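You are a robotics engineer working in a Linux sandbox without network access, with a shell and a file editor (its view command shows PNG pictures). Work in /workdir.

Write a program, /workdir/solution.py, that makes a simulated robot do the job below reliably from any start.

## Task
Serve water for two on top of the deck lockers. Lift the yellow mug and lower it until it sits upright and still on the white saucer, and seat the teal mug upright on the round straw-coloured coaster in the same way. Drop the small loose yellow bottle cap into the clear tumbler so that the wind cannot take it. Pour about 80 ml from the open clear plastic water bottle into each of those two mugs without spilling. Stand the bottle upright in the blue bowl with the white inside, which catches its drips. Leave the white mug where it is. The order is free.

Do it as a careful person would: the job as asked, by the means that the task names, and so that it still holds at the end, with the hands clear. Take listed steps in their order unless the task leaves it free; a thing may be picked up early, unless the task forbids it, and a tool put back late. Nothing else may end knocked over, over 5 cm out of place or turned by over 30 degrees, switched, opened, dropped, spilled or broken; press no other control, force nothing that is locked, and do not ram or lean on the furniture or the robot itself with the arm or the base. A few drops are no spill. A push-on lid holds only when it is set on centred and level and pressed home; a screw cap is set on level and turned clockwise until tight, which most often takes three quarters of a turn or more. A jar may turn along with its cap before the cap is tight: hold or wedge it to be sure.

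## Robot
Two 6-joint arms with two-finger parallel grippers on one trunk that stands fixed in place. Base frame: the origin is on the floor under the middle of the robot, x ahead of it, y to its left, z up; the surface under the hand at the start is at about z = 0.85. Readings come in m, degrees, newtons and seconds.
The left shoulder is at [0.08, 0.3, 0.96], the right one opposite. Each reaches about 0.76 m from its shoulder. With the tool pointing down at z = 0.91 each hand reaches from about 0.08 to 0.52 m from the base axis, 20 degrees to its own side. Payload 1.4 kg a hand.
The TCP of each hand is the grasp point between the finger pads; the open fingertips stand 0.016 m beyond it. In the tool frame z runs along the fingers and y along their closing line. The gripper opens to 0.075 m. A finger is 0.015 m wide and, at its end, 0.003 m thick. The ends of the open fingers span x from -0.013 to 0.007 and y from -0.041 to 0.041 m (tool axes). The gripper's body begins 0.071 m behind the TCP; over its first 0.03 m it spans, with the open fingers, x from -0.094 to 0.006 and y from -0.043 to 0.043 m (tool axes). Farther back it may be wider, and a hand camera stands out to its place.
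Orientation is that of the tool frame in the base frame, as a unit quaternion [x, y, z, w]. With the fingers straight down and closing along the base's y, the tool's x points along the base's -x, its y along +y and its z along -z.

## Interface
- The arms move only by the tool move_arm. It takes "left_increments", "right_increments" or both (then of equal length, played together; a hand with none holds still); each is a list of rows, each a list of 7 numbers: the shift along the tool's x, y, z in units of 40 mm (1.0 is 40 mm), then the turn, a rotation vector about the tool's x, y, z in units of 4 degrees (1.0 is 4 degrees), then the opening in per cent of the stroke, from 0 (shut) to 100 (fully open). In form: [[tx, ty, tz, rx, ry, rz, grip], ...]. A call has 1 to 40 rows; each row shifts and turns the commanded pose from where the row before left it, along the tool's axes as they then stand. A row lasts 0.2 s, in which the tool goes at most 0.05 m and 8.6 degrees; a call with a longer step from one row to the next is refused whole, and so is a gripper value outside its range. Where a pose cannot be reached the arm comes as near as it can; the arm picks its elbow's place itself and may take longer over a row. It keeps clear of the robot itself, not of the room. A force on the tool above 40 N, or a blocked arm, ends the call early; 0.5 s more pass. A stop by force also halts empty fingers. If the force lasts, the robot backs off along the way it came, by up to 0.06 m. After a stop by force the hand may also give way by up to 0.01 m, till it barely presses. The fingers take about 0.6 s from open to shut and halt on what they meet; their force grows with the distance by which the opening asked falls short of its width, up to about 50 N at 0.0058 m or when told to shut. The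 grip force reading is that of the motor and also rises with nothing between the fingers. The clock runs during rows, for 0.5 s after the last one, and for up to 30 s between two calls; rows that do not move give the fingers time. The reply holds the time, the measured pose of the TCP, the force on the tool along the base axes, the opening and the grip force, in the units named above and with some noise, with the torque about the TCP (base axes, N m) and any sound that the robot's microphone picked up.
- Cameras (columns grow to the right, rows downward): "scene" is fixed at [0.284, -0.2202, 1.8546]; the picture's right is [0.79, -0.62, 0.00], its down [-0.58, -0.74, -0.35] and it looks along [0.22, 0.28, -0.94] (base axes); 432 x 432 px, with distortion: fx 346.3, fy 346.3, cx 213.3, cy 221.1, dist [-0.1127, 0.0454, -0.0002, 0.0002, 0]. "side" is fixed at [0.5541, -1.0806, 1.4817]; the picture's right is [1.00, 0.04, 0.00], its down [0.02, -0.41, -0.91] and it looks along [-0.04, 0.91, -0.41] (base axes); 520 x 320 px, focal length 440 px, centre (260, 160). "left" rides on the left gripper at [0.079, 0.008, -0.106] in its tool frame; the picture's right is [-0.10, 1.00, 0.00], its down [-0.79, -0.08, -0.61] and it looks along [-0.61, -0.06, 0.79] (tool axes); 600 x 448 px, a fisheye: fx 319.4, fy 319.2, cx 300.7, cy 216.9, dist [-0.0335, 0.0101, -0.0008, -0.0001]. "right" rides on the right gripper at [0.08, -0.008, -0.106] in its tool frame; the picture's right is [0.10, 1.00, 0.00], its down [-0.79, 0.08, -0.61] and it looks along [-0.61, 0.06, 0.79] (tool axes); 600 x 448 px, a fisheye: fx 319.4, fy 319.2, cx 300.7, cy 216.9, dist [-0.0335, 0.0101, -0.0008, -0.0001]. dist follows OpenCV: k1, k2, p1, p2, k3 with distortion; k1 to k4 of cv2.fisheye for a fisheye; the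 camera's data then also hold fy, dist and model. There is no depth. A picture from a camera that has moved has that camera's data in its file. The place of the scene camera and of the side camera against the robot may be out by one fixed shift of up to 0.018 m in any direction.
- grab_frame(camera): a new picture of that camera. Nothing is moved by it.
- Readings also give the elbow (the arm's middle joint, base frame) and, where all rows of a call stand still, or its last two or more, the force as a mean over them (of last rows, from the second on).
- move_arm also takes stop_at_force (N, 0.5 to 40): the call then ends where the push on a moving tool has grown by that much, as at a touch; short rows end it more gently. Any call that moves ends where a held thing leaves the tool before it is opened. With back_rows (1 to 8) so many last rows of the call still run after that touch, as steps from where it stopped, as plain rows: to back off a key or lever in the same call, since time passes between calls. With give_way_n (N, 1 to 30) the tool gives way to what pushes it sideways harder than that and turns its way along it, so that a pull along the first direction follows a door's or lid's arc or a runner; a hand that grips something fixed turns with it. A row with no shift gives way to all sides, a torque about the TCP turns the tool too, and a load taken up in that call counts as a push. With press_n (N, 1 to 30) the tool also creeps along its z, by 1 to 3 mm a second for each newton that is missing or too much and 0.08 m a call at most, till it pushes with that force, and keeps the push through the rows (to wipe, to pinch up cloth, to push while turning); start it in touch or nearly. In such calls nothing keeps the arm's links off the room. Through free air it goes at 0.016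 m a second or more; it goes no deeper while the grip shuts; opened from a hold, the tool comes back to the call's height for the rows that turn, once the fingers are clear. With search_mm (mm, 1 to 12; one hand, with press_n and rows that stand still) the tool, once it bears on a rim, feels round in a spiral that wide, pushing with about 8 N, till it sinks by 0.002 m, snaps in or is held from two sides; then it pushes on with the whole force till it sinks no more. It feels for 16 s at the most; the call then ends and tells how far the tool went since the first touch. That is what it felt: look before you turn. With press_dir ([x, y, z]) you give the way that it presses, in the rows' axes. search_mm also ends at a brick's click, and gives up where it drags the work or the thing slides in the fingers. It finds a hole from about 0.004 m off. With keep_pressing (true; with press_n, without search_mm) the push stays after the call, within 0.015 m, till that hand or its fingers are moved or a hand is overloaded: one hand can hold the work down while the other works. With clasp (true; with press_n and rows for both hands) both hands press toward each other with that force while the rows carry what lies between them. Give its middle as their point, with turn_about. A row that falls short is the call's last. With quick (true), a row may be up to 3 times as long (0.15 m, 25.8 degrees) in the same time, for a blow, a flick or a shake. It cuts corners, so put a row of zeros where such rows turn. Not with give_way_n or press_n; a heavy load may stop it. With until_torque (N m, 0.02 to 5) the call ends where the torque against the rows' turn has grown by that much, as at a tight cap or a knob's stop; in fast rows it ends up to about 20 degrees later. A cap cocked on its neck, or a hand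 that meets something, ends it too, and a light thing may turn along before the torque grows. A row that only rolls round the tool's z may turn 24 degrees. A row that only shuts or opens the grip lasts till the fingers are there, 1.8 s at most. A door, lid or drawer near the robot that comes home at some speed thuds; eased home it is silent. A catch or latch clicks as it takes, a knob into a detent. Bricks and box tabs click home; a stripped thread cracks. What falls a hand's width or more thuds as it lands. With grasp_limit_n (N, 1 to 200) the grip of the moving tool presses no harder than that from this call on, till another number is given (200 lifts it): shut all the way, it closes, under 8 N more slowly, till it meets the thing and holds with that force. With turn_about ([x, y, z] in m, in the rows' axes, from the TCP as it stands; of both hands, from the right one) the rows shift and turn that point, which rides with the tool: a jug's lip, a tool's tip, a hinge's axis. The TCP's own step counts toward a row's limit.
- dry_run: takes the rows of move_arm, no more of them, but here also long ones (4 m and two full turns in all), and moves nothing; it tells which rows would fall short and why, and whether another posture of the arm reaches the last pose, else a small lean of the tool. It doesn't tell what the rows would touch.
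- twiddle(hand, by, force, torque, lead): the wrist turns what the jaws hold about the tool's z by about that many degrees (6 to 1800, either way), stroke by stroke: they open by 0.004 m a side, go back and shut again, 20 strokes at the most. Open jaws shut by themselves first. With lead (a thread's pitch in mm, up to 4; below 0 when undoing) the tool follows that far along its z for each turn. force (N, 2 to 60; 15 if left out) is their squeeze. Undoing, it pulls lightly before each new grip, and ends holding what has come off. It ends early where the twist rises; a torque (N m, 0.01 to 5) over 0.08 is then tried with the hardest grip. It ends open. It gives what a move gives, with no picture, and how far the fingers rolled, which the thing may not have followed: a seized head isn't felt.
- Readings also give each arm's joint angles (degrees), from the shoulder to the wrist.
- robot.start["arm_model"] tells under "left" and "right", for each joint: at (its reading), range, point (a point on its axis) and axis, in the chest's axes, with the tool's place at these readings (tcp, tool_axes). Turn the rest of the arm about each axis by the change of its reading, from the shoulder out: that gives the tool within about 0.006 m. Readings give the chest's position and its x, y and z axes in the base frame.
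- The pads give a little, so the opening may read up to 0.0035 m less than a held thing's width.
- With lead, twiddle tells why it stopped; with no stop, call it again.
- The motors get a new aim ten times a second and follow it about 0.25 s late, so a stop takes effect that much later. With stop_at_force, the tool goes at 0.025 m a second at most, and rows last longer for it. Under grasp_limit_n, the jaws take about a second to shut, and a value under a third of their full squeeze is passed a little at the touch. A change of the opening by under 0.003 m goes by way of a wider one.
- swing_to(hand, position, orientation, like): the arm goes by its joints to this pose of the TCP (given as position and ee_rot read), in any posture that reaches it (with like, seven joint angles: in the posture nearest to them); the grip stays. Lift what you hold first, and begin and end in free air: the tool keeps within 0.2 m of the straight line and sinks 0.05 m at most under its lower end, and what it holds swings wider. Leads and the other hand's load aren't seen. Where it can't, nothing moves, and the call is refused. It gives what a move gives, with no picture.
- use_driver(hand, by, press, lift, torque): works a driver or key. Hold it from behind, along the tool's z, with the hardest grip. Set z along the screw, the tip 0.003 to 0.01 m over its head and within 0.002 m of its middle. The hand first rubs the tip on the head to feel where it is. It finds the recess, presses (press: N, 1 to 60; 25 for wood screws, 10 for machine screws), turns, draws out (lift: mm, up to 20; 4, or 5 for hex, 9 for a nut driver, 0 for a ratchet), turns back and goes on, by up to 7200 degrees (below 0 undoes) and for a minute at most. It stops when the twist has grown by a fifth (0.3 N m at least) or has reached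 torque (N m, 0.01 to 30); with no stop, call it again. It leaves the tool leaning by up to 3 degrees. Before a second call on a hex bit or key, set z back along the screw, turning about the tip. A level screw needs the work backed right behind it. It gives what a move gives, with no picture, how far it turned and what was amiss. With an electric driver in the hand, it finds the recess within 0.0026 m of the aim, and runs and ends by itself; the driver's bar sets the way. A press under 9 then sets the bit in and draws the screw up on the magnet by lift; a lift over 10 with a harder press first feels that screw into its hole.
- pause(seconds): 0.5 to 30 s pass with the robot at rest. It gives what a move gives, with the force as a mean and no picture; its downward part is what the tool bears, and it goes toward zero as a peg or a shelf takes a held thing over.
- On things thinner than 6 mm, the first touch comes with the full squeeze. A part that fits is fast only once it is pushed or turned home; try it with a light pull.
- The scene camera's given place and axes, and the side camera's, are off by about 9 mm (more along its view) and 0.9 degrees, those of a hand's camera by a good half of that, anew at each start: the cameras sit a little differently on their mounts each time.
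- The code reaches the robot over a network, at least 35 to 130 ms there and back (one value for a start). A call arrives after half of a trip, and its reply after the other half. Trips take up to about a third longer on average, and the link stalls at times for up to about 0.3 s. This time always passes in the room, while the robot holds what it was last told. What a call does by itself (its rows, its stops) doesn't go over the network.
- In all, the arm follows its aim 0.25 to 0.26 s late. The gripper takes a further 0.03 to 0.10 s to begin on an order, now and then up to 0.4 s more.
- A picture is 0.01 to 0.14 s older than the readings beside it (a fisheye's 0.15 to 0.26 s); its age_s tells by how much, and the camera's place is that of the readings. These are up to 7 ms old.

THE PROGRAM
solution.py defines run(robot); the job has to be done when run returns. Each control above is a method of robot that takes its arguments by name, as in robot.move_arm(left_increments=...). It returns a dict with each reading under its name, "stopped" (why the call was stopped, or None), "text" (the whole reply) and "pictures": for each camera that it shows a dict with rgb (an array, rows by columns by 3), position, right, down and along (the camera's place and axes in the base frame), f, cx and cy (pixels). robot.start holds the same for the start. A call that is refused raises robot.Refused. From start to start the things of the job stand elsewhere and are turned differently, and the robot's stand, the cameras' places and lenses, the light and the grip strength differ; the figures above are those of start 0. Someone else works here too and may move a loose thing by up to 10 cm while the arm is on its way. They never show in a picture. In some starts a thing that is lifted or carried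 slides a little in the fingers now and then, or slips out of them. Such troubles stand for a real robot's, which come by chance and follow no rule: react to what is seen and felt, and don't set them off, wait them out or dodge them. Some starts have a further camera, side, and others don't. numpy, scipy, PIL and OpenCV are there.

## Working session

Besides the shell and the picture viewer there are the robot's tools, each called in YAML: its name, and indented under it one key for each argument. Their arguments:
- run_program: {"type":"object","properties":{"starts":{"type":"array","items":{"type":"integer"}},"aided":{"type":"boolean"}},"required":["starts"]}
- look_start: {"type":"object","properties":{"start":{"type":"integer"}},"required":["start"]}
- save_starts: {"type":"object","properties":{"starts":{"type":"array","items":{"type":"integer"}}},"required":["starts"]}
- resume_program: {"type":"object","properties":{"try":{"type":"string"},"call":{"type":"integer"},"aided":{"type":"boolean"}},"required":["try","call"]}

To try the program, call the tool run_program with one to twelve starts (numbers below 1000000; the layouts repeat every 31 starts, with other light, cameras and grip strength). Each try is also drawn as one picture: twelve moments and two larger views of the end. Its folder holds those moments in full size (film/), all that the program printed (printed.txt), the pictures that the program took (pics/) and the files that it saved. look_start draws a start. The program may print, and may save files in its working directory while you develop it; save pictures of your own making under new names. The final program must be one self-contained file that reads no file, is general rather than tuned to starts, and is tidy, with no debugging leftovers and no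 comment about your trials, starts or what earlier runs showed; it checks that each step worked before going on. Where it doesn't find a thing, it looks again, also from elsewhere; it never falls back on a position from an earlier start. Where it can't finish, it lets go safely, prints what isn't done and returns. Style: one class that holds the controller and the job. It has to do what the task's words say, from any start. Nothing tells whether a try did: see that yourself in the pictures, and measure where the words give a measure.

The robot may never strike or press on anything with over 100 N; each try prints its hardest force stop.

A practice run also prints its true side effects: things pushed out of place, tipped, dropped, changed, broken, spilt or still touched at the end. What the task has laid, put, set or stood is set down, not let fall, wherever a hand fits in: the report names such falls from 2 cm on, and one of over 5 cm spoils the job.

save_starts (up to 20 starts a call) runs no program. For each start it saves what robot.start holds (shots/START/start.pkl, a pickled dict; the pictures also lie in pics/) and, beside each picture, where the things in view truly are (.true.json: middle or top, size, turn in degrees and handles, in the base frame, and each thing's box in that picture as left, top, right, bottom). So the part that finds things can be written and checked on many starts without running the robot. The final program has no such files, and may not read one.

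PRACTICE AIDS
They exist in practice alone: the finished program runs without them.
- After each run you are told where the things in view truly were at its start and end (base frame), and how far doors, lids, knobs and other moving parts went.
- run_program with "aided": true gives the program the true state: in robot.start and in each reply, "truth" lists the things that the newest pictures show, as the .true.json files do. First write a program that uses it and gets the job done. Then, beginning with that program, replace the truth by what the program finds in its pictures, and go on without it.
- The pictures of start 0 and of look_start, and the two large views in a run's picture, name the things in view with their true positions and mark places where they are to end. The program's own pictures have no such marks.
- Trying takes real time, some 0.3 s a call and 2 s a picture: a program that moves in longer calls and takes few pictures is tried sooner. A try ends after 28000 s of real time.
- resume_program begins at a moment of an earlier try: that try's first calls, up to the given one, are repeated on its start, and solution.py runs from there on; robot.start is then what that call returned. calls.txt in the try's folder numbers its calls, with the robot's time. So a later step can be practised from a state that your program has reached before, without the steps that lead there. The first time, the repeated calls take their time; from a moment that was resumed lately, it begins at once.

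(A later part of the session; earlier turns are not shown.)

```bash
cd /workdir; cat src/g_job.py
```

```text
    # ------------------------------------------------------------------ picking and placing

    def goal_of(self, name):
        """Where the thing's foot is let go of; the cap is dropped from just inside the tumbler's rim."""
        seat, height = SEATS[name]
        if seat not in self.known:
            raise RuntimeError(f"the {seat} was not found")
        return self.foot(seat) + (0.08 if name == "cap" else height) * UP

    def seated(self, name):
        seat = SEATS[name][0]
        if name not in self.known or seat not in self.known:
            return name not in self.sought
        return bool(np.hypot(*(self.foot(name) - self.foot(seat))[:2]) < (0.03 if name == "cap" else 0.014))

    def close_in(self, hand, name, pose_now, cameras):
        """Goes to a pose that depends on where a thing is, looking on the way and on arrival."""
        self.travel(hand, pose_now(), short=0.1)
        self.look(hand, "scene")
        self.travel(hand, pose_now())
        for _ in range(4):
            self.settle(hand, 0.012)
            views = self.look(*cameras)
            if name and not self.sees(views, name):
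                raise RuntimeError(f"the {name} is not where it was")
            pose = pose_now()
            miss = np.linalg.norm((pose - self.true_pose(hand)) * SCALE)
            if miss < 0.03:
                self.glide(hand, pose, 0.003)
            else:
                self.travel(hand, pose)
            if miss < 0.016:
                return
        raise RuntimeError(f"the {hand} hand does not come to rest")

    def pick(self, name, goal, plan=None):
        """Takes hold of a thing in a way that suits the goal too, and lifts it.  Gives the hand."""
        if self.holder(name):
            return self.holder(name)
        if name not in self.known:
            raise RuntimeError(f"the {name} was not found")
        plan = plan or self.plan_grasp(name, goal)
        if not plan:
            raise RuntimeError(f"no grasp suits the {name}")
        hand, grasp = plan[:2]
        opening, _, (least, most), force, weight = GRIPS[name]
        self.park(OTHER[hand])
        self.opening[hand] = opening
        self.close_in(hand, name, lambda: sum(self.grasp_poses(name, self.foot(name), grasp)), [hand])
        if self.contact_clearance(hand, name, self.foot(name), grasp, self.obstacles(skip=[name]), -0.003) < -0.004:
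            raise RuntimeError(f"something is in the way of the {name}")
        self.beside[hand] = name
        pose, back = self.grasp_poses(name, self.foot(name), grasp)
        self.glide(hand, pose + 0.5 * back, 0.003)
        self.look(hand)
        if np.linalg.norm(self.grasp_poses(name, self.foot(name), grasp)[0] - pose) > 0.012:
            raise RuntimeError(f"the {name} has moved")
        self.glide(hand, self.grasp_poses(name, self.foot(name), grasp)[0])
        self.grip(hand, 0.0, 7, grasp_limit_n=force)
        if not least < self.reply[hand + "_width"] < most:
            raise RuntimeError(f"the grasp missed the {name}")
        self.take_load(hand, name)
        self.lift(hand, weight + 0.0098 * (self.water.get(name, 0) - (name == "bottle") * sum(self.water.values())))
        return hand

    def lift(self, hand, weight):
        """Takes up the load's weight, raises it clear, and learns the true weight from the sag."""
        name, start = self.held[hand], self.as_pose(*self.true_frame(hand, self.wanted[hand]))
        foot, upward = self.thing_frame(name)[0], np.r_[UP, 0, 0, 0]
        rise, shares = self.hover_height(name, foot), np.r_[0, 0, 0, np.linspace(0.15, 1, 6), 1]
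        joints = self.joints_for(hand, start + np.outer(shares * rise, upward))[0]
        self.weight[hand], self.trim[hand] = weight, np.zeros(6)
        self.play(hand, joints, weight * np.minimum(np.arange(1, 11) / 4, 1))
        if name != "cap":
            sag = self.sag(hand, joints[-1])
            self.weight[hand] += np.clip((joints[-1] - self.read_joints(hand)) @ sag / (sag @ sag), -0.7, 1.5)
            self.play(hand, joints[[-1, -1]])
        self.look(hand)
        lacking = foot[2] + rise - self.thing_frame(name)[0][2]
        if lacking > 0.008:
            self.glide(hand, self.true_pose(hand) + lacking * upward, 0.005)

    def place(self, hand, goal_now):
        """Sets the hand's load down upright at the goal, lets go, backs off and sees that it stands."""
        name, cameras = self.held[hand], [hand]

        def pose_at(rise):
            return self.carry_poses(self.load_frame(hand), goal_now() + (rise + edge_drop()) * UP, *stance)

        def edge_drop():
            return BODIES[name][0][0] * np.hypot(*stance[1][:2, 2])

        def hover():
            nonlocal stance
            stance, gap = self.plan_placing(hand, goal_now())
            if gap < -0.004:
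                raise RuntimeError(f"there is no way to set the {name} down there")
            return pose_at(self.hover_height(name, goal_now()))

        stance = None
        if hover()[4] < 35 * DEG:
            cameras = [hand, "scene"] + self.watch_placing(hand, goal_now(), hover())
        else:
            self.park(OTHER[hand])
        self.close_in(hand, None, hover, cameras)
        if name == "cap":
            self.glide(hand, pose_at(0), 0.003)
        else:
            self.glide(hand, pose_at(0.014), 0.003)
            self.look(*cameras)
            if np.linalg.norm((pose_at(0.014) - self.true_pose(hand)) * SCALE) > 0.02:
                self.lift(hand, self.weight[hand])
                raise RuntimeError(f"the {name} is not over its place")
            self.glide(hand, pose_at(0.008))
            self.lower(hand, pose_at(-0.002))
            if self.thing_frame(name)[0][2] > goal_now()[2] + edge_drop() + 0.009:
                self.lift(hand, self.weight[hand])
                raise RuntimeError(f"the {name} came to rest too high")
        self.drop_load(hand)
        self.step_back(hand)
        if not self.sees(self.look(*dict.fromkeys(cameras + ["scene"])), name):
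            raise RuntimeError(f"the {name} does not show where it was let go")

    def lower(self, hand, pose):
        """Comes down on the support and hands the load's weight over to it."""
        start = self.wanted[hand]
        joints = start + np.minimum(np.arange(1, 13) / 5, 1)[:, None] * (self.joints_for(hand, pose)[0] - start)
        weight, self.weight[hand] = self.weight[hand], 0.0
        self.play(hand, joints, weight * np.clip(np.arange(9, -3, -1) / 6, 0, 1))
        self.weight[hand] = weight

    def step_back(self, hand):
        """Opens the fingers and draws them off the thing that they were round."""
        name, self.beside[hand] = self.beside[hand], None
        self.wanted[hand], self.trim[hand] = self.read_joints(hand), np.zeros(6)
        self.grip(hand, GRIPS[name].opening if name != "cap" else max(self.opening[hand], 0.039), 5)
        pose = self.true_pose(hand)
        self.follow(hand, np.array([pose, pose + self.grasp_poses(name, pose[:3], pose[3:])[1]]), 0.05)

    def watch_placing(self, hand, goal, pose):
        """Brings the other hand's camera to bear on the goal, if it can.  Gives the cameras that then see it."""
        other = OTHER[hand]
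        way = self.route(hand, self.true_pose(hand), pose, self.own_spheres(hand), self.obstacles(), True)
        if way is None:
            raise RuntimeError(f"the {hand} arm has no free way")
        arm = self.arm_spheres(hand, way[np.linspace(0, len(way) - 1, 6).astype(int)], self.own_spheres(hand))[0]
        targets = goal + np.outer([0.09, 0.05], UP)
        for elevations, distance in (((30, 42, 55), 0.3), ((20, 32, 45), 0.42)):
            watch = self.plan_view(other, targets, elevations, distance, arm, self.obstacles(), 0.03)
            if watch is not None and not self.held[other]:
                self.travel(other, watch)
                return [other]
        self.park(other)
        return []

    def seat(self, name, plan=None):
        """Brings a thing to where it is to end."""
        self.empty_hands(but=name)
        hand = self.holder(name)
        if hand and self.plan_placing(hand, self.goal_of(name))[1] < -0.002:
            self.set_aside(hand)
        if not self.seated(name):
            self.place(self.pick(name, self.goal_of(name), plan), lambda: self.goal_of(name))
        if not self.seated(name):
            raise RuntimeError(f"the {name} is not in its place")
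        if name == "cap" and name in self.sought:
            self.sought.remove(name)
            self.forget(name)

    def empty_hands(self, but=None):
        for hand in SIDE:
            if self.held[hand] not in (None, but):
                self.set_aside(hand)

    def let_go(self, hand):
        """The last resort: lowers the hand's load straight down and opens."""
        name = self.held[hand]
        if name:
            foot = self.thing_frame(name)[0]
            pose = self.true_pose(hand) + np.r_[self.resting(name, foot) - foot, 0, 0, 0]
            self.glide(hand, pose + np.r_[0.008 * UP, 0, 0, 0])
            self.lower(hand, pose)
            self.drop_load(hand)
            self.step_back(hand)

    def set_aside(self, hand):
        """Puts the hand's load down on the nearest free spot."""
        name = self.held[hand]
        for spot in self.free_spots(name, self.thing_frame(name)[0])[:40]:
            if self.plan_placing(hand, spot)[1] > 0.004:
                return self.place(hand, lambda: spot)
        raise RuntimeError(f"there is no free spot for the {name}")

    # ------------------------------------------------------------------ pouring

    def thirsty(self):
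        """The mugs that are still to be filled."""
        return [name for name, volume in self.water.items() if volume < SERVING - 12]

    def prepare(self, name):
        """Brings an empty mug to where the bottle can be poured into it: its seat if that will do."""
        self.empty_hands()
        if name not in self.known:
            raise RuntimeError(f"the {name} was not found")
        spots = self.free_spots(name, np.array([0.55, 0.05, TOP]))[:25]
        choices = [(self.goal_of(name), 0.05), (self.foot(name), 0)] + [(spot, 0.05) for spot in spots[:8]]
        for spot, peak in choices[self.seated(name):] + [(spot, 1) for spot in [self.goal_of(name), *spots]]:
            room = self.pourable(name, spot, 0.012 if peak == 0 else 0.016)
            plan = room is not None and peak and self.plan_grasp(name, spot)
            if room is not None and (not peak or plan and plan.peak < peak):
                self.pour_room[name] = room
                if plan and spot[2] > TOP + 0.002:
                    self.seat(name, plan)
                elif plan:
                    self.place(self.pick(name, spot, plan), lambda: spot)
                return
        raise RuntimeError(f"there is no place to fill the {name}")

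    def pourable(self, name, spot, margin):
        """The room that a pour would take with the mug at this spot; None if it or the other mug's can't be made."""
        body = np.array([[spot[0], spot[1], 0.05, spot[2] + 0.09]]), np.zeros((0, 4))
        for other, room in self.pour_room.items():
            if other != name and other in self.thirsty() and self.gaps(room, body) < 0.005:
                return None
        pose = self.grasp_poses("bottle", np.zeros(3), np.array([0, GRIPS["bottle"].pitches[1] * DEG, 0]))[0]
        plan = self.plan_pour(name, spot, (-pose[:3] @ self.axes(pose), self.axes(pose).T), margin)
        return plan and plan[2]

    def measure(self, view, name):
        """Millilitres in a mug, from the highest place at which its far wall turns bluer.  For this the mug is
        fitted to the one picture alone."""
        view, slot, before = dict(view), self.slot[name], (self.state.copy(), self.covariance.copy())
        self.covariance[slot, slot] += 0.004 ** 2 * np.eye(3)
        self.fit([view], [name], before[0])
        foot, heights = self.foot(name), np.arange(-0.002, 0.084, 0.0005)
        self.state, self.covariance = before
        away = np.arctan2(*(foot - view["eye"])[1::-1]) + np.linspace(-45, 45, 31) * DEG
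        points = foot + MUG_BORE * self.heading(away)[:, None] + heights[:, None] * UP
        rays = view["eye"] - points
        crossings = points + rays * (0.088 - heights[:, None]) / rays[..., 2:] - foot
        colours = self.sample(cv2.GaussianBlur(view["image"], (0, 0), 0.8), self.project(view, points), 0) + 4
        blue = np.log(colours[..., 2] / colours[..., 0])
        shows = np.hypot(crossings[..., 0], crossings[..., 1]) < MUG_BORE - 0.002
        steps = np.median(np.where(shows[:, :-6], blue[:, :-6] - blue[:, 6:], 0), axis=0)
        strong = heights[3:-3][steps > max(0.05, 0.45 * steps.max())]
        if not len(strong):
            return 0.0
        weights = np.maximum(steps - 0.04, 0) * (np.abs(heights[3:-3] - strong[-1] + 0.002) < 0.004)
        return max(0.0, (heights[3:-3] @ weights / weights.sum() - MUG_FLOOR) * np.pi * MUG_BORE ** 2 * 1e6)

    def bottle_slipped(self):
        """Whether the bottle has run so far down that the fingers are near its shoulder."""
        foot, lie = self.load_frame("right")
        return self.held["right"] == "bottle" and -foot @ lie[:, 2] > 0.12

    def check_bottle(self, views=()):
        """Lets a pour go on only with a good hold on the bottle, and with the bottle seen where it is aimed from."""
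        if self.bottle_slipped():
            raise RuntimeError("the bottle has slipped in the fingers")
        if views and (self.doubted([view for view in views if view["camera"] == "left"], "bottle")
                      or not self.sees([view for view in views if view["camera"] in SIDE], "bottle")):
            raise RuntimeError("the bottle does not show where it is believed to be")

    def tilt_joints(self, name, pour, tilts):
        """The right arm's joints with the bottle at these tilts and its lip on the way to or over the mug."""
        poses = self.pour_poses(self.load_frame("right"), self.foot(name), pour, tilts)
        joints, room = self.joints_for("right", poses)
        if room[tilts < 90 * DEG].min() < -3 * DEG:
            raise RuntimeError("the pour is out of reach")
        return joints

    def fill(self, name):
        """Pours a serving into a mug while the left hand's camera watches the water rise."""
        if name not in self.thirsty():
            return
        self.empty_hands(but=None if self.bottle_slipped() else "bottle")
        if name not in self.known:
            raise RuntimeError(f"the {name} was not found")
        self.pick("bottle", self.goal_of("bottle"))
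        self.check_bottle()
        plans = (self.plan_pour(name, self.foot(name), self.load_frame("right"), margin)
                 for margin in (0.01, 0.007, 0.004, 0.003))
        plan = next(filter(None, plans), None)
        if not plan:
            raise RuntimeError(f"the bottle does not reach the {name}")
        pour, watch, _ = plan

        def upright():
            return self.pour_poses(self.load_frame("right"), self.foot(name), pour, np.zeros(1))[0]

        planned = self.foot(name)
        self.opening["left"] = STROKE
        self.park("left")
        self.travel("right", upright(), short=0.1)
        self.look("scene", "right")
        self.check_bottle()
        self.travel("right", upright())
        self.settle("right", 0.004)
        self.travel("left", watch)
        views = self.look("left", "right")
        if np.linalg.norm(self.foot(name) - planned) > 0.025 or not self.sees(views[:1], name):
            raise RuntimeError(f"the {name} has moved")
        self.check_bottle(views)
        tilts = DRY_TILT * np.sin(np.linspace(0.03, 1, 24) * np.pi / 2) ** 2
        self.play("right", self.tilt_joints(name, pour, tilts))
        try:
            self.pour(name, pour)
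        finally:
            if self.held["right"]:
                self.play("right", self.tilt_joints(name, pour, tilts[::-1]))
        if name in self.thirsty():
            raise RuntimeError(f"the {name} holds too little")

    def aim_lip(self, name, pour):
        """Brings the tilted bottle's lip over the mug by sight.  Gives the joints for the tilts beyond."""
        planned = self.foot(name)
        for _ in range(2):
            self.settle("right")
            views = self.look("right", "left")
            if np.linalg.norm(self.foot(name) - planned) > 0.015 or not self.sees(views[1:], name):
                raise RuntimeError(f"the {name} has moved")
            path = self.tilt_joints(name, pour, POUR_TILTS)
            self.play("right", np.linspace(self.wanted["right"], path[0], 4)[1:])
        self.check_bottle(views)
        self.settle("right")
        return path

    def lip_miss(self, name, pour, joints):
        """How far the bottle's lip, at these joints, is from where a pour begins."""
        pose = self.pour_poses(self.load_frame("right"), self.foot(name), pour, POUR_TILTS[:1])[0]
        (position, axes), (foot, lie) = self.true_frame("right", joints), self.load_frame("right")
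        return np.linalg.norm(position - pose[:3] + (axes - self.axes(pose)) @ (foot + 0.213 * lie[:, 2]))

    def due_tilt(self):
        """About the tilt at which the bottle, less what the mugs hold, begins to run."""
        return FIRST_FLOW + sum(self.water.values()) / (1.3 * YIELD)

    def pour(self, name, pour):
        """Pours in splashes, each a little steeper than the last, and measures the still water in between."""
        path, tilt, gain = self.aim_lip(name, pour), self.onset, 0.0
        while tilt < min(self.due_tilt() + 7 * DEG, POUR_TILTS[-1]):
            self.splash(path, tilt)
            self.onset, views = tilt - DEG, self.look("left", "right")
            if not self.sees(views[:1], name):
                raise RuntimeError(f"the {name} is out of sight")
            gain = max(self.measure(views[0], name) - self.water[name], 0)
            self.water[name] += gain
            self.weight["right"] -= 0.0098 * gain
            tilt += np.clip((SERVING - self.water[name] - 0.5 * gain) / YIELD, -1.5 * DEG, 2.2 * DEG)
            if self.water[name] > SERVING - 5:
                return
            self.check_bottle(views)
            if self.lip_miss(name, pour, path[0]) > 0.007:
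                path, tilt = self.aim_lip(name, pour), tilt - 2 * DEG

    def splash(self, path, tilt):
        """Tilts the bottle that far, lets it run for three seconds, tilts it back and lets the water calm."""
        shares = np.r_[np.sin(np.arange(1, 9) * np.pi / 16), np.ones(16), 0.8, 0.5, 0.2, np.zeros(22)]
        tilts = DRY_TILT + shares * (tilt - DRY_TILT)
        self.play("right", np.array([np.interp(tilts, POUR_TILTS, joint) for joint in path.T]).T)

    # ------------------------------------------------------------------ the job

    def wake(self):
        """Backs the hands away from the lockers and finds how their cameras sit."""
        for hand in SIDE:
            self.sweep(hand, self.polar(hand, 0, 0.22, 0.97, 90))
            for azimuth in (20, 35, 50):
                self.sweep(hand, self.polar(hand, azimuth, 0.38, 1.12, -3, yaw=-20))
                if self.calibrate_mount(self.snap(hand)):
                    break
            self.sweep(hand, self.polar(hand, *PARKED))

    def survey(self):
        """Finds the things in the fixed cameras' pictures and in those of the hands, from place after place."""
        views, unseen = [self.snap(camera) for camera in self.fixed], set(self.sought) - set(self.loads())
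        guessed = [name for name in PLAIN
                   if name in unseen and name not in self.known and self.locate(name, views[:1], least=0.36)]
        for view in views:
            self.absorb(view)
        for lookouts in LOOKOUTS:
            for hand in SIDE:
                if hand in lookouts and not self.held[hand]:
                    self.tried(self.travel, hand, self.polar(hand, *lookouts[hand]))
            pictures = self.look(*SIDE)[:2] + views
            for view in pictures:
                self.place_camera(view)
            while guessed:
                self.forget(guessed.pop())
            unseen -= {name for name in self.known if self.sees(pictures, name)}
            unseen -= {name for name in self.sought if name in unseen and self.locate(name, pictures)}
            for name in set(MUGS) & set(self.known):
                for view in pictures:
                    self.vote_handle(view, name)
            if not unseen:
                return
            for hand in SIDE:
                self.park(hand)
        for name in unseen:
            self.forget(name)

    def recover(self):
        """Clears the view after a mishap and looks at everything anew."""
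        for hand in SIDE:
            if self.beside[hand] and not self.held[hand]:
                self.step_back(hand)
                self.look(hand, "scene")
        for hand in SIDE:
            self.tried(self.park, hand)
        self.onset = min(self.onset, self.due_tilt() - 9 * DEG)
        self.survey()

    def tried(self, step, *arguments):
        """Runs a step and tells whether it went well."""
        try:
            step(*arguments)
        except (RuntimeError, np.linalg.LinAlgError, self.robot.Refused) as trouble:
            print(f"{self.reply['t']:.0f} s: {trouble}")
            return False
        return True

    def attempt(self, step, *arguments):
        """Tries a step a few times, with a fresh look at everything in between.  Tells whether it went well."""
        for _ in range(3):
            if self.tried(step, *arguments):
                return True
            self.tried(self.recover)
        return False

    def undone(self):
        return ([f"the {name} is not on or in the {seat}" for name, (seat, _) in SEATS.items() if not self.seated(name)]
                + [f"the {name} holds {volume:.0f} ml" for name, volume in self.water.items()
                   if abs(volume - SERVING) > 12])

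    def serve(self):
        self.tried(self.wake)
        self.attempt(self.survey)
        for last_round in (False, False, True):
            self.attempt(self.seat, "cap")
            for name in [name for name in self.thirsty() if self.attempt(self.prepare, name)]:
                self.attempt(self.fill, name)
            for name in ("bottle", "teal mug", "yellow mug"):
                if last_round or name not in self.thirsty():
                    self.attempt(self.seat, name)
            self.attempt(self.empty_hands)
            for hand in SIDE:
                self.attempt(self.let_go, hand)
                self.attempt(self.park, hand)
            self.attempt(self.look, *self.fixed)
            if not self.undone():
                break
        print("Not done: " + "; ".join(self.undone()) if self.undone() else "Water is served.")


def run(robot):
    WaterService(robot).serve()
```

```bash
cd /workdir; cat src/e_plan.py; cat show.sh; cat lg.py | head -70
```

```text
    # ------------------------------------------------------------------ planning

    def optimise(self, merit, low, high, count):
        """The best parameters in a box and their merit, by sampling ever closer round the best so far."""
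        low, high = np.array(low), np.array(high)
        draws = self.random.uniform(low, high, (count, len(low)))
        for width in (0.12, 0.06, 0.025):
            elite = draws[np.argsort(-merit(draws))[:12]]
            draws = elite[np.arange(count // 3) % len(elite)]
            draws[len(elite):] += width * (high - low) * self.random.standard_normal(draws[len(elite):].shape)
            draws = draws.clip(low, high)
        merits = merit(draws)
        return draws[merits.argmax()], merits.max()

    def handle_spheres(self, yaw):
        centres = HANDLE[1:5, :1] * self.heading(np.asarray(yaw))[..., None, :] + HANDLE[1:5, 1:] * UP
        return np.concatenate([centres, np.full(centres.shape[:-1] + (1,), 0.011)], -1)

    def hand_spheres(self, opening, name=None, load=None):
        """Spheres round a hand and the thing that it carries, in the tool's axes."""
        spheres = [self.both_fingers(FINGER, opening), PALM]
        if name:
            edge = self.heading(np.arange(8) * np.pi / 4) * (BODIES[name][0][0] - 0.008) + 0.01 * UP
            parts = [np.c_[edge, np.full(8, 0.01)]]
            parts += [[(0, 0, z, radius)] for radius, height in BODIES[name]
                      for z in np.arange(height - radius / 2, radius, -0.03)]
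            parts = np.concatenate(parts + ([self.handle_spheres(self.handle[name])] if name in self.handle else []))
            spheres.append(np.c_[load[0] + parts[:, :3] @ load[1].T, parts[:, 3]])
        return np.concatenate(spheres)

    def own_spheres(self, hand):
        name = self.held[hand]
        return self.hand_spheres(self.reply[hand + "_width"], name, name and self.load_frame(hand))

    def arm_spheres(self, hand, poses, spheres):
        """The spheres round a whole arm at these poses, in the base frame, and the joints' room."""
        joints, room = self.joints_for(hand, poses)
        links, radii = self.forward(hand, joints, links=True)
        centres = np.concatenate([poses[..., None, :3] + spheres[:, :3] @ self.axes(poses).swapaxes(-1, -2), links], -2)
        radii = np.broadcast_to(np.r_[spheres[:, 3], radii][:, None], centres.shape[:-1] + (1,))
        return np.concatenate([centres, radii], -1), room

    def obstacles(self, hand=None, skip=(), gone=()):
        """Upright cylinders (x, y, radius, top) and spheres to keep off.  A skipped mug leaves its handle;
        with a hand, the other arm counts too."""
        names = [name for name in self.known if name not in gone]
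        cylinders = [(*self.foot(name)[:2], radius, self.foot(name)[2] + height)
                     for name in names if name not in skip for radius, height in BODIES[name]]
        balls = [self.handle_spheres(self.handle[name]) + np.r_[self.foot(name), 0]
                 for name in names if name in self.handle]
        if hand:
            other = OTHER[hand]
            balls.append(self.arm_spheres(other, self.true_pose(other), self.own_spheres(other))[0] + [0, 0, 0, 0.01])
        return np.reshape(cylinders, (-1, 4)), np.concatenate(balls + [np.zeros((0, 4))])

    def gaps(self, spheres, obstacles):
        """The least distance of each set of spheres from the obstacles, the lockers and the railing; distances
        beyond a hand's width are not told apart."""
        x, y, z, radius = np.ascontiguousarray(np.moveaxis(np.float32(spheres), -1, 0))
        railing = max([0.81] + [self.foot(name)[0] + BODIES[name][0][0] + 0.02 for name in self.known])
        gaps = np.minimum(z - TOP + 0.005, railing - x)
        for cx, cy, size, top in np.float32(obstacles[0]):
            out, over = np.sqrt((x - cx) ** 2 + (y - cy) ** 2) - size, z - top
            apart = np.sqrt(np.maximum(out, 0) ** 2 + np.maximum(over, 0) ** 2)
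            gaps = np.minimum(gaps, apart + np.minimum(np.maximum(out, over), 0))
        low, high = (np.array([bound(part) for part in (x, y, z)]) for bound in (np.min, np.max))
        balls = obstacles[1]
        near = np.linalg.norm(balls[:, :3] - balls[:, :3].clip(low, high), axis=-1) < balls[:, 3] + 0.11
        for cx, cy, cz, size in np.float32(balls[near]):
            gaps = np.minimum(gaps, np.sqrt((x - cx) ** 2 + (y - cy) ** 2 + (z - cz) ** 2) - size)
        return (gaps - radius).min(-1)

    def clearance(self, hand, poses, spheres, obstacles):
        """How far the arm keeps from everything at each pose; negative too where a pose is out of reach."""
        spheres, room = self.arm_spheres(hand, poses, spheres)
        gaps = self.gaps(spheres, obstacles)
        return np.where(room > 0, gaps, np.minimum(gaps, 0) + 0.2 * room - 0.005)

    def route(self, hand, start, goal, spheres, obstacles, carrying):
        """Poses along a smooth curve that keeps clear of everything, and keeps low with a load; or None."""

        def curve(bends, count):
            t = np.linspace(0, 1, count)[:, None]
            humps = t * (1 - t) * np.c_[4 * (1 - t) ** 2, 6 * t * (1 - t), 4 * t * t]
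            return start + t * (goal - start) + humps @ bends

        def costs(bends):
            poses = curve(bends, 24)
            gaps = self.clearance(hand, poses, spheres, obstacles)
            steps = np.linalg.norm(np.diff(poses, axis=-2) * SCALE, axis=-1)
            danger = np.maximum(wide - gaps, 0) ** 2 + 0.1 * np.maximum(0.006 - gaps, 0)
            height = carrying * np.maximum(poses[..., 1:, 2] - min(start[2], goal[2]), 0)
            return (steps * (1 + 30 * height) + (steps + 0.004) * 8000 * (danger[..., 1:] + danger[..., :-1])).sum(-1)

        def varied(elite, count, width):
            noise = self.random.standard_normal((count, 3, 6)) + self.random.standard_normal((count, 1, 6))
            bends = elite[np.arange(count) % len(elite)] + width * spread * noise * self.random.random((count, 1, 1))
            return np.concatenate([elite, bends])

        wide, elite = 0.024 if carrying else 0.03, np.zeros((1, 3, 6))
        span = np.clip(np.linalg.norm((goal - start) * SCALE), 0.12, 0.25)
        spread = span * np.array([0.35, 0.35, 0.35, 1.2, 0 if carrying else 1.2, 0])
        for effort in range(4):
            for width in (1 + effort, 1, 0.6, 0.4, 0.25, 0.15) * bool(effort):
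                bends = varied(elite, 80 * effort * (1 + (width > 1)), width)
                elite = bends[np.argsort(costs(bends))[:8]]
            poses = curve(elite[0], 80)
            gaps = self.clearance(hand, poses, spheres, obstacles)
            ends = min(gaps[0], gaps[-1]) - 0.003
            if gaps[-1] < -0.004:
                return None
            if gaps.min() > min((wide, 0.012, 0.009, 0.006)[effort], ends) and (effort or gaps[20:60].min() > wide):
                return poses
        return None

    def polar(self, hand, azimuth, radius, height, pitch, yaw=0, roll=0):
        """The true pose for one that is read, given from the arm's base in degrees that count outward."""
        angles = np.array([azimuth + yaw, 0, roll]) * SIDE[hand] * DEG + [0, pitch * DEG, 0]
        place = BASE * [1, SIDE[hand], 0] + radius * self.heading(np.array(azimuth * SIDE[hand] * DEG)) + height * UP
        return self.as_pose(*self.true_frame(hand, self.inverse(hand, place, self.axes(np.r_[place, angles]))[0]))

    @staticmethod
    def bearing(hand, place):
        return np.arctan2(place[1] - BASE[1] * SIDE[hand], place[0] - BASE[0])

    def grasp_poses(self, name, foot, grasps):
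        """The pose of each grasp (azimuth, pitch, variant), and the step back from it into free air.
        A mug is pinched at its rim, on the side that the variant's sign gives."""
        azimuth, pitch, variant = np.moveaxis(grasps, -1, 0)
        ahead, angles = self.heading(azimuth), np.stack([azimuth, pitch, 0 * pitch], -1)
        apex = self.axes(np.concatenate([ahead, angles], -1)) @ APEX
        if name == "bottle":
            position, back = foot + 0.004 * ahead + (0.1 + 0.012 * variant[..., None]) * UP, -0.07 * ahead
        elif name == "cap":
            position, back = foot + 0.002 * ahead + 0.001 * UP - apex, 0.035 * UP + 0 * ahead
        else:
            slope = np.tan(pitch)[..., None]
            depth = np.minimum(0.021, 0.04 * slope)
            chord = depth / slope + np.minimum(depth / np.tan(pitch[..., None] + 42 * DEG), 0)
            wall = 0.0355 * np.sign(variant[..., None]) * np.cross(UP, ahead)
            position, back = foot + wall + chord / 2 * ahead + (0.088 - depth) * UP - apex, (depth + 0.02) * UP
        return np.concatenate([position, angles], -1), np.concatenate([back, 0 * back], -1)

    def farther(self, hand, place, margin):
        """The shift of a pose that tests whether the arm has this much reach to spare."""
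        return np.r_[(margin + SHORTFALL) * self.heading(self.bearing(hand, place)), 0, 0, 0]

    def contact_clearance(self, hand, name, foot, grasps, obstacles, margin=0.0):
        """The clearance of grasps on a thing at this foot, from the step back to the hold, with a margin of reach."""
        poses, back = self.grasp_poses(name, foot, grasps)
        room = self.joints_for(hand, poses + self.farther(hand, foot, margin))[1]
        poses = np.stack([poses + (name == "cap") * back / 2, poses + back])
        gaps = self.clearance(hand, poses, self.hand_spheres(GRIPS[name].opening), obstacles).min(0)
        return np.where(room > 0, gaps, np.minimum(gaps, 0) + 0.2 * room - 0.005)

    def goal_clearance(self, hand, name, goal, grasps, turns, obstacles, margin):
        """The same where the thing has been carried to the goal and turned."""
        grasps = grasps + np.multiply.outer(turns, [1, 0, 0])
        gaps = self.contact_clearance(hand, name, goal, grasps, obstacles, margin)
        if name in self.handle:
            handles = self.handle_spheres(self.handle[name] + turns) + np.r_[goal, 0]
            gaps = np.minimum(gaps, self.gaps(handles, obstacles) + 0.005)
        return gaps

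    def plan_grasp(self, name, goal):
        """The best way to take a thing and carry it to the goal, or None."""
        hands = [hand for hand in (["right"] if name == "bottle" else SIDE) if not self.held[hand]]
        for margin in (0.03, 0.018, 0.008, 0.0, -0.004):
            plans = [plan for plan in (self.best_grasp(hand, name, goal, margin) for hand in hands) if plan]
            if plans:
                return max(plans, key=lambda plan: plan.merit - 12 * plan.peak)
        return None

    def best_grasp(self, hand, name, goal, margin):
        """One hand's best grasp with this margin of reach, or None."""
        foot, pitches = self.foot(name), np.array(GRIPS[name].pitches) * DEG
        here = self.obstacles(skip=[name])
        there = self.obstacles(skip=["tumbler"] * (name == "cap"), gone=[name])
        offset = np.array([self.bearing(hand, foot), 0, 0])

        def gaps(draws):
            grasps = draws[..., :3] + offset
            turns = self.bearing(hand, goal) + draws[..., 3] - grasps[..., 0]
            return np.minimum(self.contact_clearance(hand, name, foot, grasps, here, max(margin, 0.002)),
                              self.goal_clearance(hand, name, goal, grasps, turns, there, margin))

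        def merit(draws):
            free = gaps(draws)
            return (120 * np.minimum(free, 0.008) + 25 * np.minimum(free, 0.022) - draws[:, ::3] ** 2 @ [0.15, 0.15]
                    - 2 * np.abs(draws[:, 1] - pitches[1]) - 0.2 * (name == "bottle") * draws[:, 2])

        best, score = self.optimise(merit, [-1.2, pitches[0], -1, -1.2], [1.2, pitches[2], 1, 1.2], 900)
        if gaps(best) < 0:
            return None
        grasp = best[:3] + offset
        start = self.grasp_poses(name, foot, grasp)[0]
        load = (foot - start[:3]) @ self.axes(start), self.axes(start).T
        end = self.carry_poses(load, goal + self.hover_height(name, goal) * UP, self.bearing(hand, goal) + best[3])
        start[2] += self.hover_height(name, foot)
        way = self.route(hand, start, end, self.hand_spheres(0.01, name, load), self.obstacles(gone=[name]), True)
        return None if way is None else Plan(hand, grasp, score, way[:, 2].max() - start[2])

    def carry_poses(self, load, foot, azimuths, tilts=np.eye(3)):
        """The poses at which a load has its foot there and is upright, with the tool at these azimuths; tilts
        turn it further about the foot."""
        spin = np.asarray(azimuths) - np.arctan2(load[1][2, 1], load[1][2, 0])
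        axes = tilts @ self.turn(2, spin) @ load[1].T
        return self.as_pose(foot - axes @ load[0], axes)

    def plan_placing(self, hand, goal):
        """The best stance for setting a hand's load down at the goal, and the clearance there.  A stance is the
        tool's azimuth and a slight lean of the load, which lets the arm reach farther."""
        name, load = self.held[hand], self.load_frame(hand)
        yaws, leans = (grid.ravel() * DEG for grid in np.meshgrid(np.arange(-70, 71, 2), np.arange(0, 9.1, 1.5)))
        azimuths = self.bearing(hand, goal) + yaws
        tilts = self.turn(2, azimuths) @ self.turn(1, -leans) @ self.turn(2, -azimuths)
        poses = self.carry_poses(load, goal + np.outer(BODIES[name][0][0] * np.sin(leans), UP), azimuths, tilts)
        back = self.grasp_poses(name, goal, poses[:, 3:])[1]
        obstacles = self.obstacles(skip=[SEATS[name][0]] * (name == "cap"))
        gaps = self.clearance(hand, np.stack([poses, poses + back]), self.hand_spheres(GRIPS[name].opening), obstacles)
        room = self.joints_for(hand, poses + self.farther(hand, goal, 0.002))[1]
        poses[:, 2] += self.hover_height(name, goal)
        above = self.clearance(hand, poses, self.own_spheres(hand), obstacles)
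        gaps = np.minimum(gaps.min(0), above + 0.003)
        best = np.argmax(np.minimum(gaps, 0.025) + 0.3 * np.minimum(room, 0) - 0.004 * yaws ** 2 - 0.2 * leans)
        return (azimuths[best], tilts[best]), gaps[best]

    def hover_height(self, name, goal):
        """How high over the goal a load must be to clear the rim of its seat."""
        seat = SEATS[name][0]
        on_seat = seat in self.known and np.hypot(*(goal - self.foot(seat))[:2]) < 0.03
        return TOP + on_seat * BODIES[seat][0][1] + 0.027 - goal[2]

    def pour_poses(self, load, foot, pours, tilts):
        """The right hand's poses for pours (azimuth, direction, drop) into a mug at this foot, at these tilts."""
        azimuth, direction, drop = (column[..., None] for column in np.moveaxis(pours, -1, 0))
        toward, sine, cosine = self.heading(direction), np.sin(tilts)[:, None], np.cos(tilts)[:, None]
        height = drop[..., None] + np.maximum(0.088, 0.213 * cosine + 0.018 * sine)
        lip = foot + height * UP - np.interp(tilts, [0, 40 * DEG], [0.1, 0.007])[:, None] * toward
        base = lip - 0.213 * (sine * toward + cosine * UP) - 0.012 * (cosine * toward - sine * UP)
        turns = self.turn(2, direction) @ self.turn(1, tilts) @ self.turn(2, -direction)
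        return self.carry_poses(load, base, azimuth, turns)

    def plan_pour(self, name, foot, load, margin):
        """The best pour into a mug at this foot, a pose from which the left hand can watch it, and the spheres
        that the right arm then takes up; or None."""
        tilts, spheres = np.array([0, 14, 28, 42, 55, 66, 75, 84, 94]) * DEG, self.hand_spheres(0.06, "bottle", load)
        here = np.hypot(*(foot - self.foot(name))[:2]) < 0.03
        others = self.obstacles(skip=[name], gone=["bottle"] + [name] * (not here))
        radius, height = BODIES[name][0]
        obstacles = np.r_[others[0], [[foot[0], foot[1], radius, foot[2] + height]]], others[1]
        bearing = self.bearing("right", foot)

        def pours(draws):
            return draws @ [[1, 1, 0], [0, 1, 0], [0, 0, 1]] + [bearing, bearing + np.pi / 2, 0]

        def gaps(draws):
            poses = self.pour_poses(load, foot, pours(draws), tilts)
            room = np.minimum(self.joints_for("right", poses + self.farther("right", foot, margin))[1], 0)
            room += np.minimum(BOTTLE_REACH - np.linalg.norm(poses[..., :2] - BASE[:2] * [1, -1], axis=-1), 0)
            return np.where(room < 0, 0.2 * room, self.clearance("right", poses, spheres, obstacles)).min(-1)

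        def merit(draws):
            return 100 * np.minimum(gaps(draws), 0.016) - 25 * draws[:, 2] - draws[:, :2] ** 2 @ [0.2, 0.6]

        best = self.optimise(merit, [-65 * DEG, -45 * DEG, 0.035], [25 * DEG, 25 * DEG, 0.085], 360)[0]
        if gaps(best) < min(margin, 0.012):
            return None
        arm = self.arm_spheres("right", self.pour_poses(load, foot, pours(best), tilts), spheres)[0]
        targets = foot + np.outer([0.07, 0.12 + best[2]], UP) - np.outer([0, 0.02], self.heading(pours(best)[1]))
        watch = self.plan_view("left", targets, (50, 56, 64), 0.22, arm, others, 0.012 + margin)
        return None if watch is None else (pours(best), watch, arm.reshape(-1, 4))

    def plan_view(self, hand, targets, elevations, distance, arm, obstacles, margin):
        """A pose whose camera sees the first of two targets from about this far and this high (least, best, most)
        and if it can the second, clear of and not blinded by the other arm's spheres at its poses; or None."""
        target, obstacles = targets[0], (obstacles[0], np.concatenate([obstacles[1], arm.reshape(-1, 4)]))

        def assess(draws):
            azimuth, elevation, reach, spin, across, up = np.moveaxis(draws, -1, 0)
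            sight = self.turn(2, self.bearing(hand, target) + azimuth) @ self.turn(1, elevation + np.pi / 2)
            axes = sight @ self.turn(2, spin) @ self.turn(1, -across) @ self.turn(0, -up) @ self.mount[hand][1].T
            ray = -reach[..., None] * sight[..., 2]
            poses = self.as_pose(target + ray - axes @ self.mount[hand][0], axes)
            line = target + np.linspace(0.3, 1, 8)[:, None] * ray[..., None, :]
            blind = self.gaps(np.insert(line, 3, 0.0, -1), (np.zeros((0, 4)), arm[-1]))
            steep = 0.1 * (70 * DEG - poses[..., 4]) + 0.05
            room = np.minimum(self.joints_for(hand, poses + self.farther(hand, target, 0.012))[1] - 2 * DEG, 0)
            gaps = self.clearance(hand, poses, self.hand_spheres(STROKE), obstacles)
            return poses, np.minimum(np.minimum(gaps, blind + 0.015), steep) + room

        def merit(draws):
            poses, gaps = assess(draws)
            local = np.einsum("ni,nij->nj", targets[1] - poses[:, :3], self.axes(poses)) - self.mount[hand][0]
            rays = self.unit(local @ self.mount[hand][1])
            astray = np.maximum(np.abs(rays[:, :2] + [0, 0.33]) - [0.58, 0.15], 0).sum(-1)
            return (60 * np.minimum(gaps, 0.045) - 8 * np.abs(draws[:, 2] - distance) - 6 * astray
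                    - 3 * np.abs(draws[:, 1] - elevations[1] * DEG) - 0.5 * draws[:, 4] ** 2)

        best = self.optimise(merit, [-1.2, elevations[0] * DEG, 0.85 * distance, -0.6, -0.65, 0.26],
                             [1.2, elevations[2] * DEG, 1.5 * distance, 3.8, 0.65, 0.44], 900)[0]
        pose, gap = assess(best)
        return pose if gap > margin else None

    def free_spots(self, name, near):
        """Vacant places amid the things where this one could stand, the nearest first."""
        feet = np.array([self.foot(other) for other in self.known])
        low, high = feet.min(0), feet.max(0)
        spots = self.lattice((low + high) / 2 * [1, 1, 0] + TOP * UP, (high - low)[:2] / 2 - 0.015, 0.025)
        body = np.c_[spots + 0.045 * UP, np.full(len(spots), BODIES[name][0][0])][:, None]
        cylinders, balls = self.obstacles(gone=[name])
        cylinders[:, 3] = 2
        room = self.gaps(body + [0, 0, 0.02, 0], (cylinders, balls))
        order = np.argsort(np.linalg.norm(spots - near, axis=-1) - 4 * np.minimum(room, 0.03))
        return spots[order][room[order] > 0.012]

# show.sh run from to [filter-out]
awk -v a=$2 -v b=$3 '$1>=a && $1<=b' runs/$1/log.txt | grep -v "${4:-zzzz}" | sed "s/np.float64//g;s/array//g;s/  */ /g;s/'TRUE', //;s/picnic water //;s/, 'mid'.*//" | cut -c1-190
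"""offline loader for dbg logs"""
import pickle,copy,numpy as np,cv2,glob,sys
import sol
from sol import *
from util import save,grid,virt
from off import draw,named
np.set_printoptions(precision=1,suppress=True,linewidth=200)
class Fake:
    Refused=KeyError
    def __init__(s,start): s.start=start;s.next=None
    def grab_frame(s,camera): return s.next
class Log:
    def __init__(s,run):
        if not run.startswith('/'): run=sorted(glob.glob(f'/workdir/runs/{run}'))[-1]
        s.start,s.log=pickle.load(open(run+'/log.pkl','rb'))
        s.calls={e[1]:e for e in s.log if e[0]=='call'}
        s.views={e[1]:e for e in s.log if e[0]=='view'}
        s.shots=[e for e in s.log if e[0] not in('call','view')]
    def reply(s,n):
        while n>0 and 'left_position' not in s.calls[n][4]: n-=1
        return s.calls[n][4] if n else s.start
    def at(s,n,tag=None,k=-1,cls=None):
        """controller as it stood at the last shot with call number <= n (or the k-th with this tag at n)"""
        c=[e for e in s.shots if (e[1]<=n if tag is None else (e[1]==n and e[0]==tag))]
        e=c[k]; w=(cls or WaterService)(Fake(s.start))
        for f,v in copy.deepcopy(e[2]).items(): setattr(w,f,v)
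        w.reply=s.reply(n); return w
    def view(s,w,n):
        _,_,c,j,wd=s.views[n]; p=dict(s.calls[n][4]['pictures'][c]); p['rgb']=cv2.imdecode(p['rgb'],1)
        v=dict(p,camera=c,maps={},image=p['rgb'].astype(np.float32),joints=j,widths=wd); w.place_camera(v); return v
    def truth(s,n): return s.calls[n][4].get('truth',[])
    def pics(s,cam=None,lo=0,hi=9999): return [n for n,e in s.views.items() if cam in(None,e[2]) and lo<=n<=hi]
def crop(w,v,target,half,n=300):
    d=np.array(target)-v['eye'];d/=np.linalg.norm(d)
    r=np.cross(d,[0,0,1]);r/=np.linalg.norm(r);dn=np.cross(d,r)
    g=np.linspace(-half,half,n);X,Y=np.meshgrid(g,g)
    uv=w.project(v,np.array(target)+X[...,None]*r+Y[...,None]*dn).astype(np.float32)
    return cv2.remap(v['rgb'],uv[...,0],uv[...,1],cv2.INTER_CUBIC)
def label(im,t):
    im=np.ascontiguousarray(im);cv2.putText(im,str(t),(4,14),0,.45,(255,0,0),1,cv2.LINE_AA);return im
```

```bash
cd /workdir; cat dbg.py | head -80; cat ov.py; for s in 108 109 113; do echo == $s; cat runs/022_start$s/printed.txt | cut -c1-150 | head -24; done; ls runs/022_start108
```

```text
import pickle, time, traceback, copy
LIMIT = 1100
np.set_printoptions(precision=1, suppress=True, linewidth=220)
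class Proxy:
    def __init__(s, robot): s.r = robot; s.start = robot.start; s.Refused = robot.Refused; s.log = []; s.n = 0; s.truth = []; s.t = 0
    def call(s, name, **k):
        if s.t > LIMIT: raise KeyboardInterrupt
        r = getattr(s.r, name)(**k); s.n += 1; s.t = r.get('t', s.t)
        c = dict(r)
        if r.get('pictures'):
            c['pictures'] = {n: dict(p, rgb=cv2.imencode('.png', p['rgb'])[1]) for n, p in r['pictures'].items()}
            s.truth = r.get('truth', [])
        s.log.append(('call', s.n, name, k, c)); return r
    def move_arm(s, **k): return s.call('move_arm', **k)
    def swing_to(s, **k): return s.call('swing_to', **k)
    def grab_frame(s, **k): return s.call('grab_frame', **k)
    def pause(s, **k): return s.call('pause', **k)
FIELDS = 'state covariance known handle votes mount seen_at held water weight opening trim wanted command load_centre onset sought beside pour_room'.split()
class Dbg(WaterService):
    depth = 0
    def say(s, *a):
        s.out.write('%3d %5.1f ' % (s.robot.n, s.reply['t']) + ' ' * s.depth + ' '.join(map(str, a)) + '\n'); s.out.flush()
    def shot(s, tag):
        s.robot.log.append((tag, s.robot.n, copy.deepcopy({f: getattr(s, f) for f in FIELDS if hasattr(s, f)})))
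    def snap(s, c):
        v = super().snap(c); s.robot.log.append(('view', s.robot.n, c, v['joints'], v['widths'])); return v
    def look(s, *c):
        s.shot('before'); V = super().look(*c); s.shot('after')
        for v in V:
            s.say('look', v['camera'], ' '.join('%s%d' % (n[:3], 100 * a) for n in s.known + s.loads() if (a := s.agreement([v], n)) is not None))
        for h, n in s.held.items():
            if n:
                f, A = s.thing_frame(n); c = f + A[:, 2] * BODIES[n][-1][1] / 2
                T = [(np.linalg.norm(t['centre'] - c), t) for t in s.robot.truth if 'tilt' in t]
                t = min(T, key=lambda x: x[0])[1] if T else None
                lf, lA = s.load_frame(h)
                s.say('  load', n, 'foot', (f - TOP * UP) * 1000, 'tilt', np.degrees(A[:2, 2]), 'inhand', lf * 1000, np.degrees(lA[:, 2]), 'W %.1f w %.1f' % (s.weight[h], s.reply[h + '_width'] * 1000), t and ('TRUE', t['name'], t['centre'], 'tilt', t['tilt'], t['foot_top_z'], 'mid', (c * 1000)))
        return V
    def locate(s, name, *a, **k):
        old = s.foot(name); r = super().locate(name, *a, **k); s.say('locate', name, r, old * 1000, s.foot(name) * 1000); return r
    def settle(s, h, *a):
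        n = s.robot.n; e = lambda: (s.reading(h)[0] - s.forward(h, s.wanted[h])[0]) * 1000
        e0 = e(); super().settle(h, *a); s.say('settle', h, e0, '->', e(), s.robot.n - n, 'trim', np.degrees(s.trim[h]))
    def measure(s, v, n):
        s.shot('measure'); r = super().measure(v, n); s.say('measure', n, '%.1f' % r, 'W %.1f' % s.weight['right'], 'tilt %.1f' % np.degrees(np.arccos(s.thing_frame('bottle')[1][2, 2])), [t['tilt'] for t in s.robot.truth if 'bottle' in t['name']]); return r
    def refit_load(s, n, v, *a):
        r = super().refit_load(n, v, *a)
        if r or a: s.say("SLID" if r else "NOSLIDE", n, *a)
        return r
    def swing(s, h, *a):
        why = s.reply['stopped']; z = s.reading(h)[0][2]; super().swing(h, *a); s.say('SWING', h, why and why[:50], 'z %.0f -> %.0f' % (z * 1000, s.reading(h)[0][2] * 1000))
    def lip_miss(s, *a):
        r = super().lip_miss(*a); s.say('lip miss %.1f' % (r * 1000)); return r
def traced(name):
    def f(s, *a, **k):
        shape = lambda x: getattr(x, 'shape', None)
        show = lambda x: np.degrees([x[0], np.arccos(x[1][2, 2])]) if name == 'plan_placing' and isinstance(x, tuple) else round(np.degrees(x), 1) if name == 'splash' and isinstance(x, float) else x if isinstance(x, (str, float, int, type(None))) else (np.r_[x[:3] * 1000, np.degrees(x[3:])] if shape(x) == (6,) else x * 1000) if isinstance(x, np.ndarray) and x.size < 7 else '.'
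        s.say(name, *map(show, a)); s.shot(name); s.depth += 1
        try: r = getattr(WaterService, name)(s, *a, **k)
        except Exception as e: s.say('!!', repr(e)); raise
        finally: s.depth -= 1
        if name.startswith('plan') or name == 'calibrate_mount': s.say('  ->', r if not isinstance(r, tuple) else [np.degrees(x) if shape(x) == (3,) else show(x) for x in r])
        if name in ('grip', 'lower'): s.say('  -> width', s.reply[a[0] + '_width'], s.reply[a[0] + '_gripper_force'], 'err', (s.reading(a[0])[0] - s.forward(a[0], s.wanted[a[0]])[0]) * 1000, s.held[a[0]] and (s.thing_frame(s.held[a[0]])[0] - TOP * UP) * 1000)
        if name in ('survey', 'seat'): s.say('  things', *['%s %s' % (n[:3], s.foot(n)[:2] * 1000) for n in s.known])
        return r
    setattr(Dbg, name, f)
for _n in 'seat pick place prepare fill splash aim_lip recover survey travel grip lower step_back lift plan_grasp plan_pour plan_placing set_aside let_go calibrate_mount'.split(): traced(_n)
def run(robot):
    p = Proxy(robot); w = Dbg(p); w.out = open('log.txt', 'w')
    try: w.serve()
    except KeyboardInterrupt: print('LIMIT')
    except Exception: traceback.print_exc(limit=-2); traceback.print_exc(file=w.out)
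    finally:
        w.shot('end'); pickle.dump((robot.start, p.log), open('log.pkl', 'wb'))
"""ov.py name half run n ... : crops with the outline as the run believed after that look"""
from lg import *
from vw import shown
if __name__=='__main__':
    L=Log(sys.argv[3]);ims=[];name=sys.argv[1];size=int(1280/min(4,len(sys.argv)-4))
    for n in map(int,sys.argv[4:]):
        e=[x for x in L.shots if x[0]=='after' and x[1]>=n][0]
        w=L.at(e[1],'after',0);v=L.view(w,n)
        ims.append(label(shown(w,v,name,float(sys.argv[2]),size),f"{n} {v['camera'][:2]} {100*(w.agreement([v],name) or 0):.0f}"))
    save('a.png',grid(ims,min(4,len(ims))))
== 108
70 s: the cap is not where it was
97 s: the cap is not where it was
126 s: the cap is not where it was
153 s: the teal mug is not where it was
684 s: the cap is not where it was
710 s: the cap is not where it was
737 s: the cap is not where it was
773 s: the cap is not where it was
798 s: the cap is not where it was
828 s: the cap is not where it was
Not done: the cap is not on or in the tumbler
== 109
144 s: the right arm stopped: stopped in row 9 (right hand): the held thing left the tool; the commanded pose is now the measured one
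706 s: the yellow mug is not over its place
Water is served.
== 113
209 s: the right hand lost its load
305 s: the bottle was not found
384 s: the bottle was not found
459 s: the bottle was not found
535 s: the bottle was not found
608 s: the bottle was not found
686 s: the bottle was not found
765 s: the bottle was not found
841 s: the bottle was not found
919 s: there is no place to fill the teal mug
996 s: there is no place to fill the teal mug
1077 s: there is no place to fill the teal mug
LIMIT
calls.txt
film
film.png
log.pkl
log.txt
pics
printed.txt
solution.py
```

```bash
cd /workdir; for d in runs/022_*; do echo -n "$d: "; grep "splash\|measure\|aim_lip" $d/log.txt | awk '$3=="splash"{printf "%s:", $5} $3=="measure"{printf "%.0f ", $6} $3=="aim_lip"{printf "| "}'; echo; done | cut -c1-250
```

```text
runs/022_start104: | 71.0:0 73.2:0 75.4:0 77.6:0 79.8:23 82.0:54 82.8:73 82.6:75 83.0:84 | 82.0:0 84.2:14 86.4:49 87.5:78 
runs/022_start106: | 71.0:| | | 71.0:0 73.2:0 75.4:0 77.6:0 79.8:44 80.9:61 81.7:82 | 80.7:0 82.9:15 85.1:46 86.6:79 
runs/022_start107: | 71.0:0 73.2:0 75.4:0 77.6:0 79.8:32 82.0:69 81.4:71 82.0:80 | 76.0:0 78.2:0 80.4:0 82.6:23 84.8:64 84.4:66 85.4:87 
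runs/022_start108: | 71.0:0 73.2:0 75.4:0 77.6:0 79.8:37 81.8:66 81.8:79 | 80.8:0 83.0:22 85.2:54 86.0:77 
runs/022_start109: | 71.0:3 73.2:3 75.4:3 77.6:2 79.8:0 82.0:39 83.8:66 83.9:75 | 82.9:3 85.1:33 87.3:74 86.1:75 
runs/022_start111: | 71.0:0 73.2:0 75.4:0 | 75.6:0 77.8:0 80.0:20 82.2:48 83.6:72 83.3:82 | 82.3:25 84.5:61 84.5:73 84.6:76 
runs/022_start112: | 71.0:6 73.2:5 75.4:6 77.6:5 79.8:24 82.0:54 82.9:71 82.9:81 | 81.9:0 84.1:41 85.5:70 85.1:77 
runs/022_start113: 
runs/022_start115: | 71.0:0 73.2:8 75.4:9 77.6:10 79.8:28 82.0:57 82.7:72 82.7:84 | 81.7:0 83.9:27 86.1:61 86.3:72 86.4:80 
runs/022_start57: | 71.0:0 73.2:0 75.4:0 77.6:0 79.8:34 82.0:72 81.1:72 81.7:78 | 80.7:0 82.9:30 85.1:62 85.2:79 
runs/022_start95: | 71.0:0 73.2:2 75.4:2 | 75.6:0 77.8:5 80.0:22 | 80.2:36 82.4:69 81.9:72 82.5:83 | 81.5:0 83.7:35 85.9:74 84.8:75 85.2:77 
runs/022_start98: | 71.0:2 73.2:1 75.4:0 77.6:2 79.8:16 82.0:51 82.9:66 83.4:83 | 82.4:0 84.6:20 86.8:60 86.8:71 87.1:84 
```

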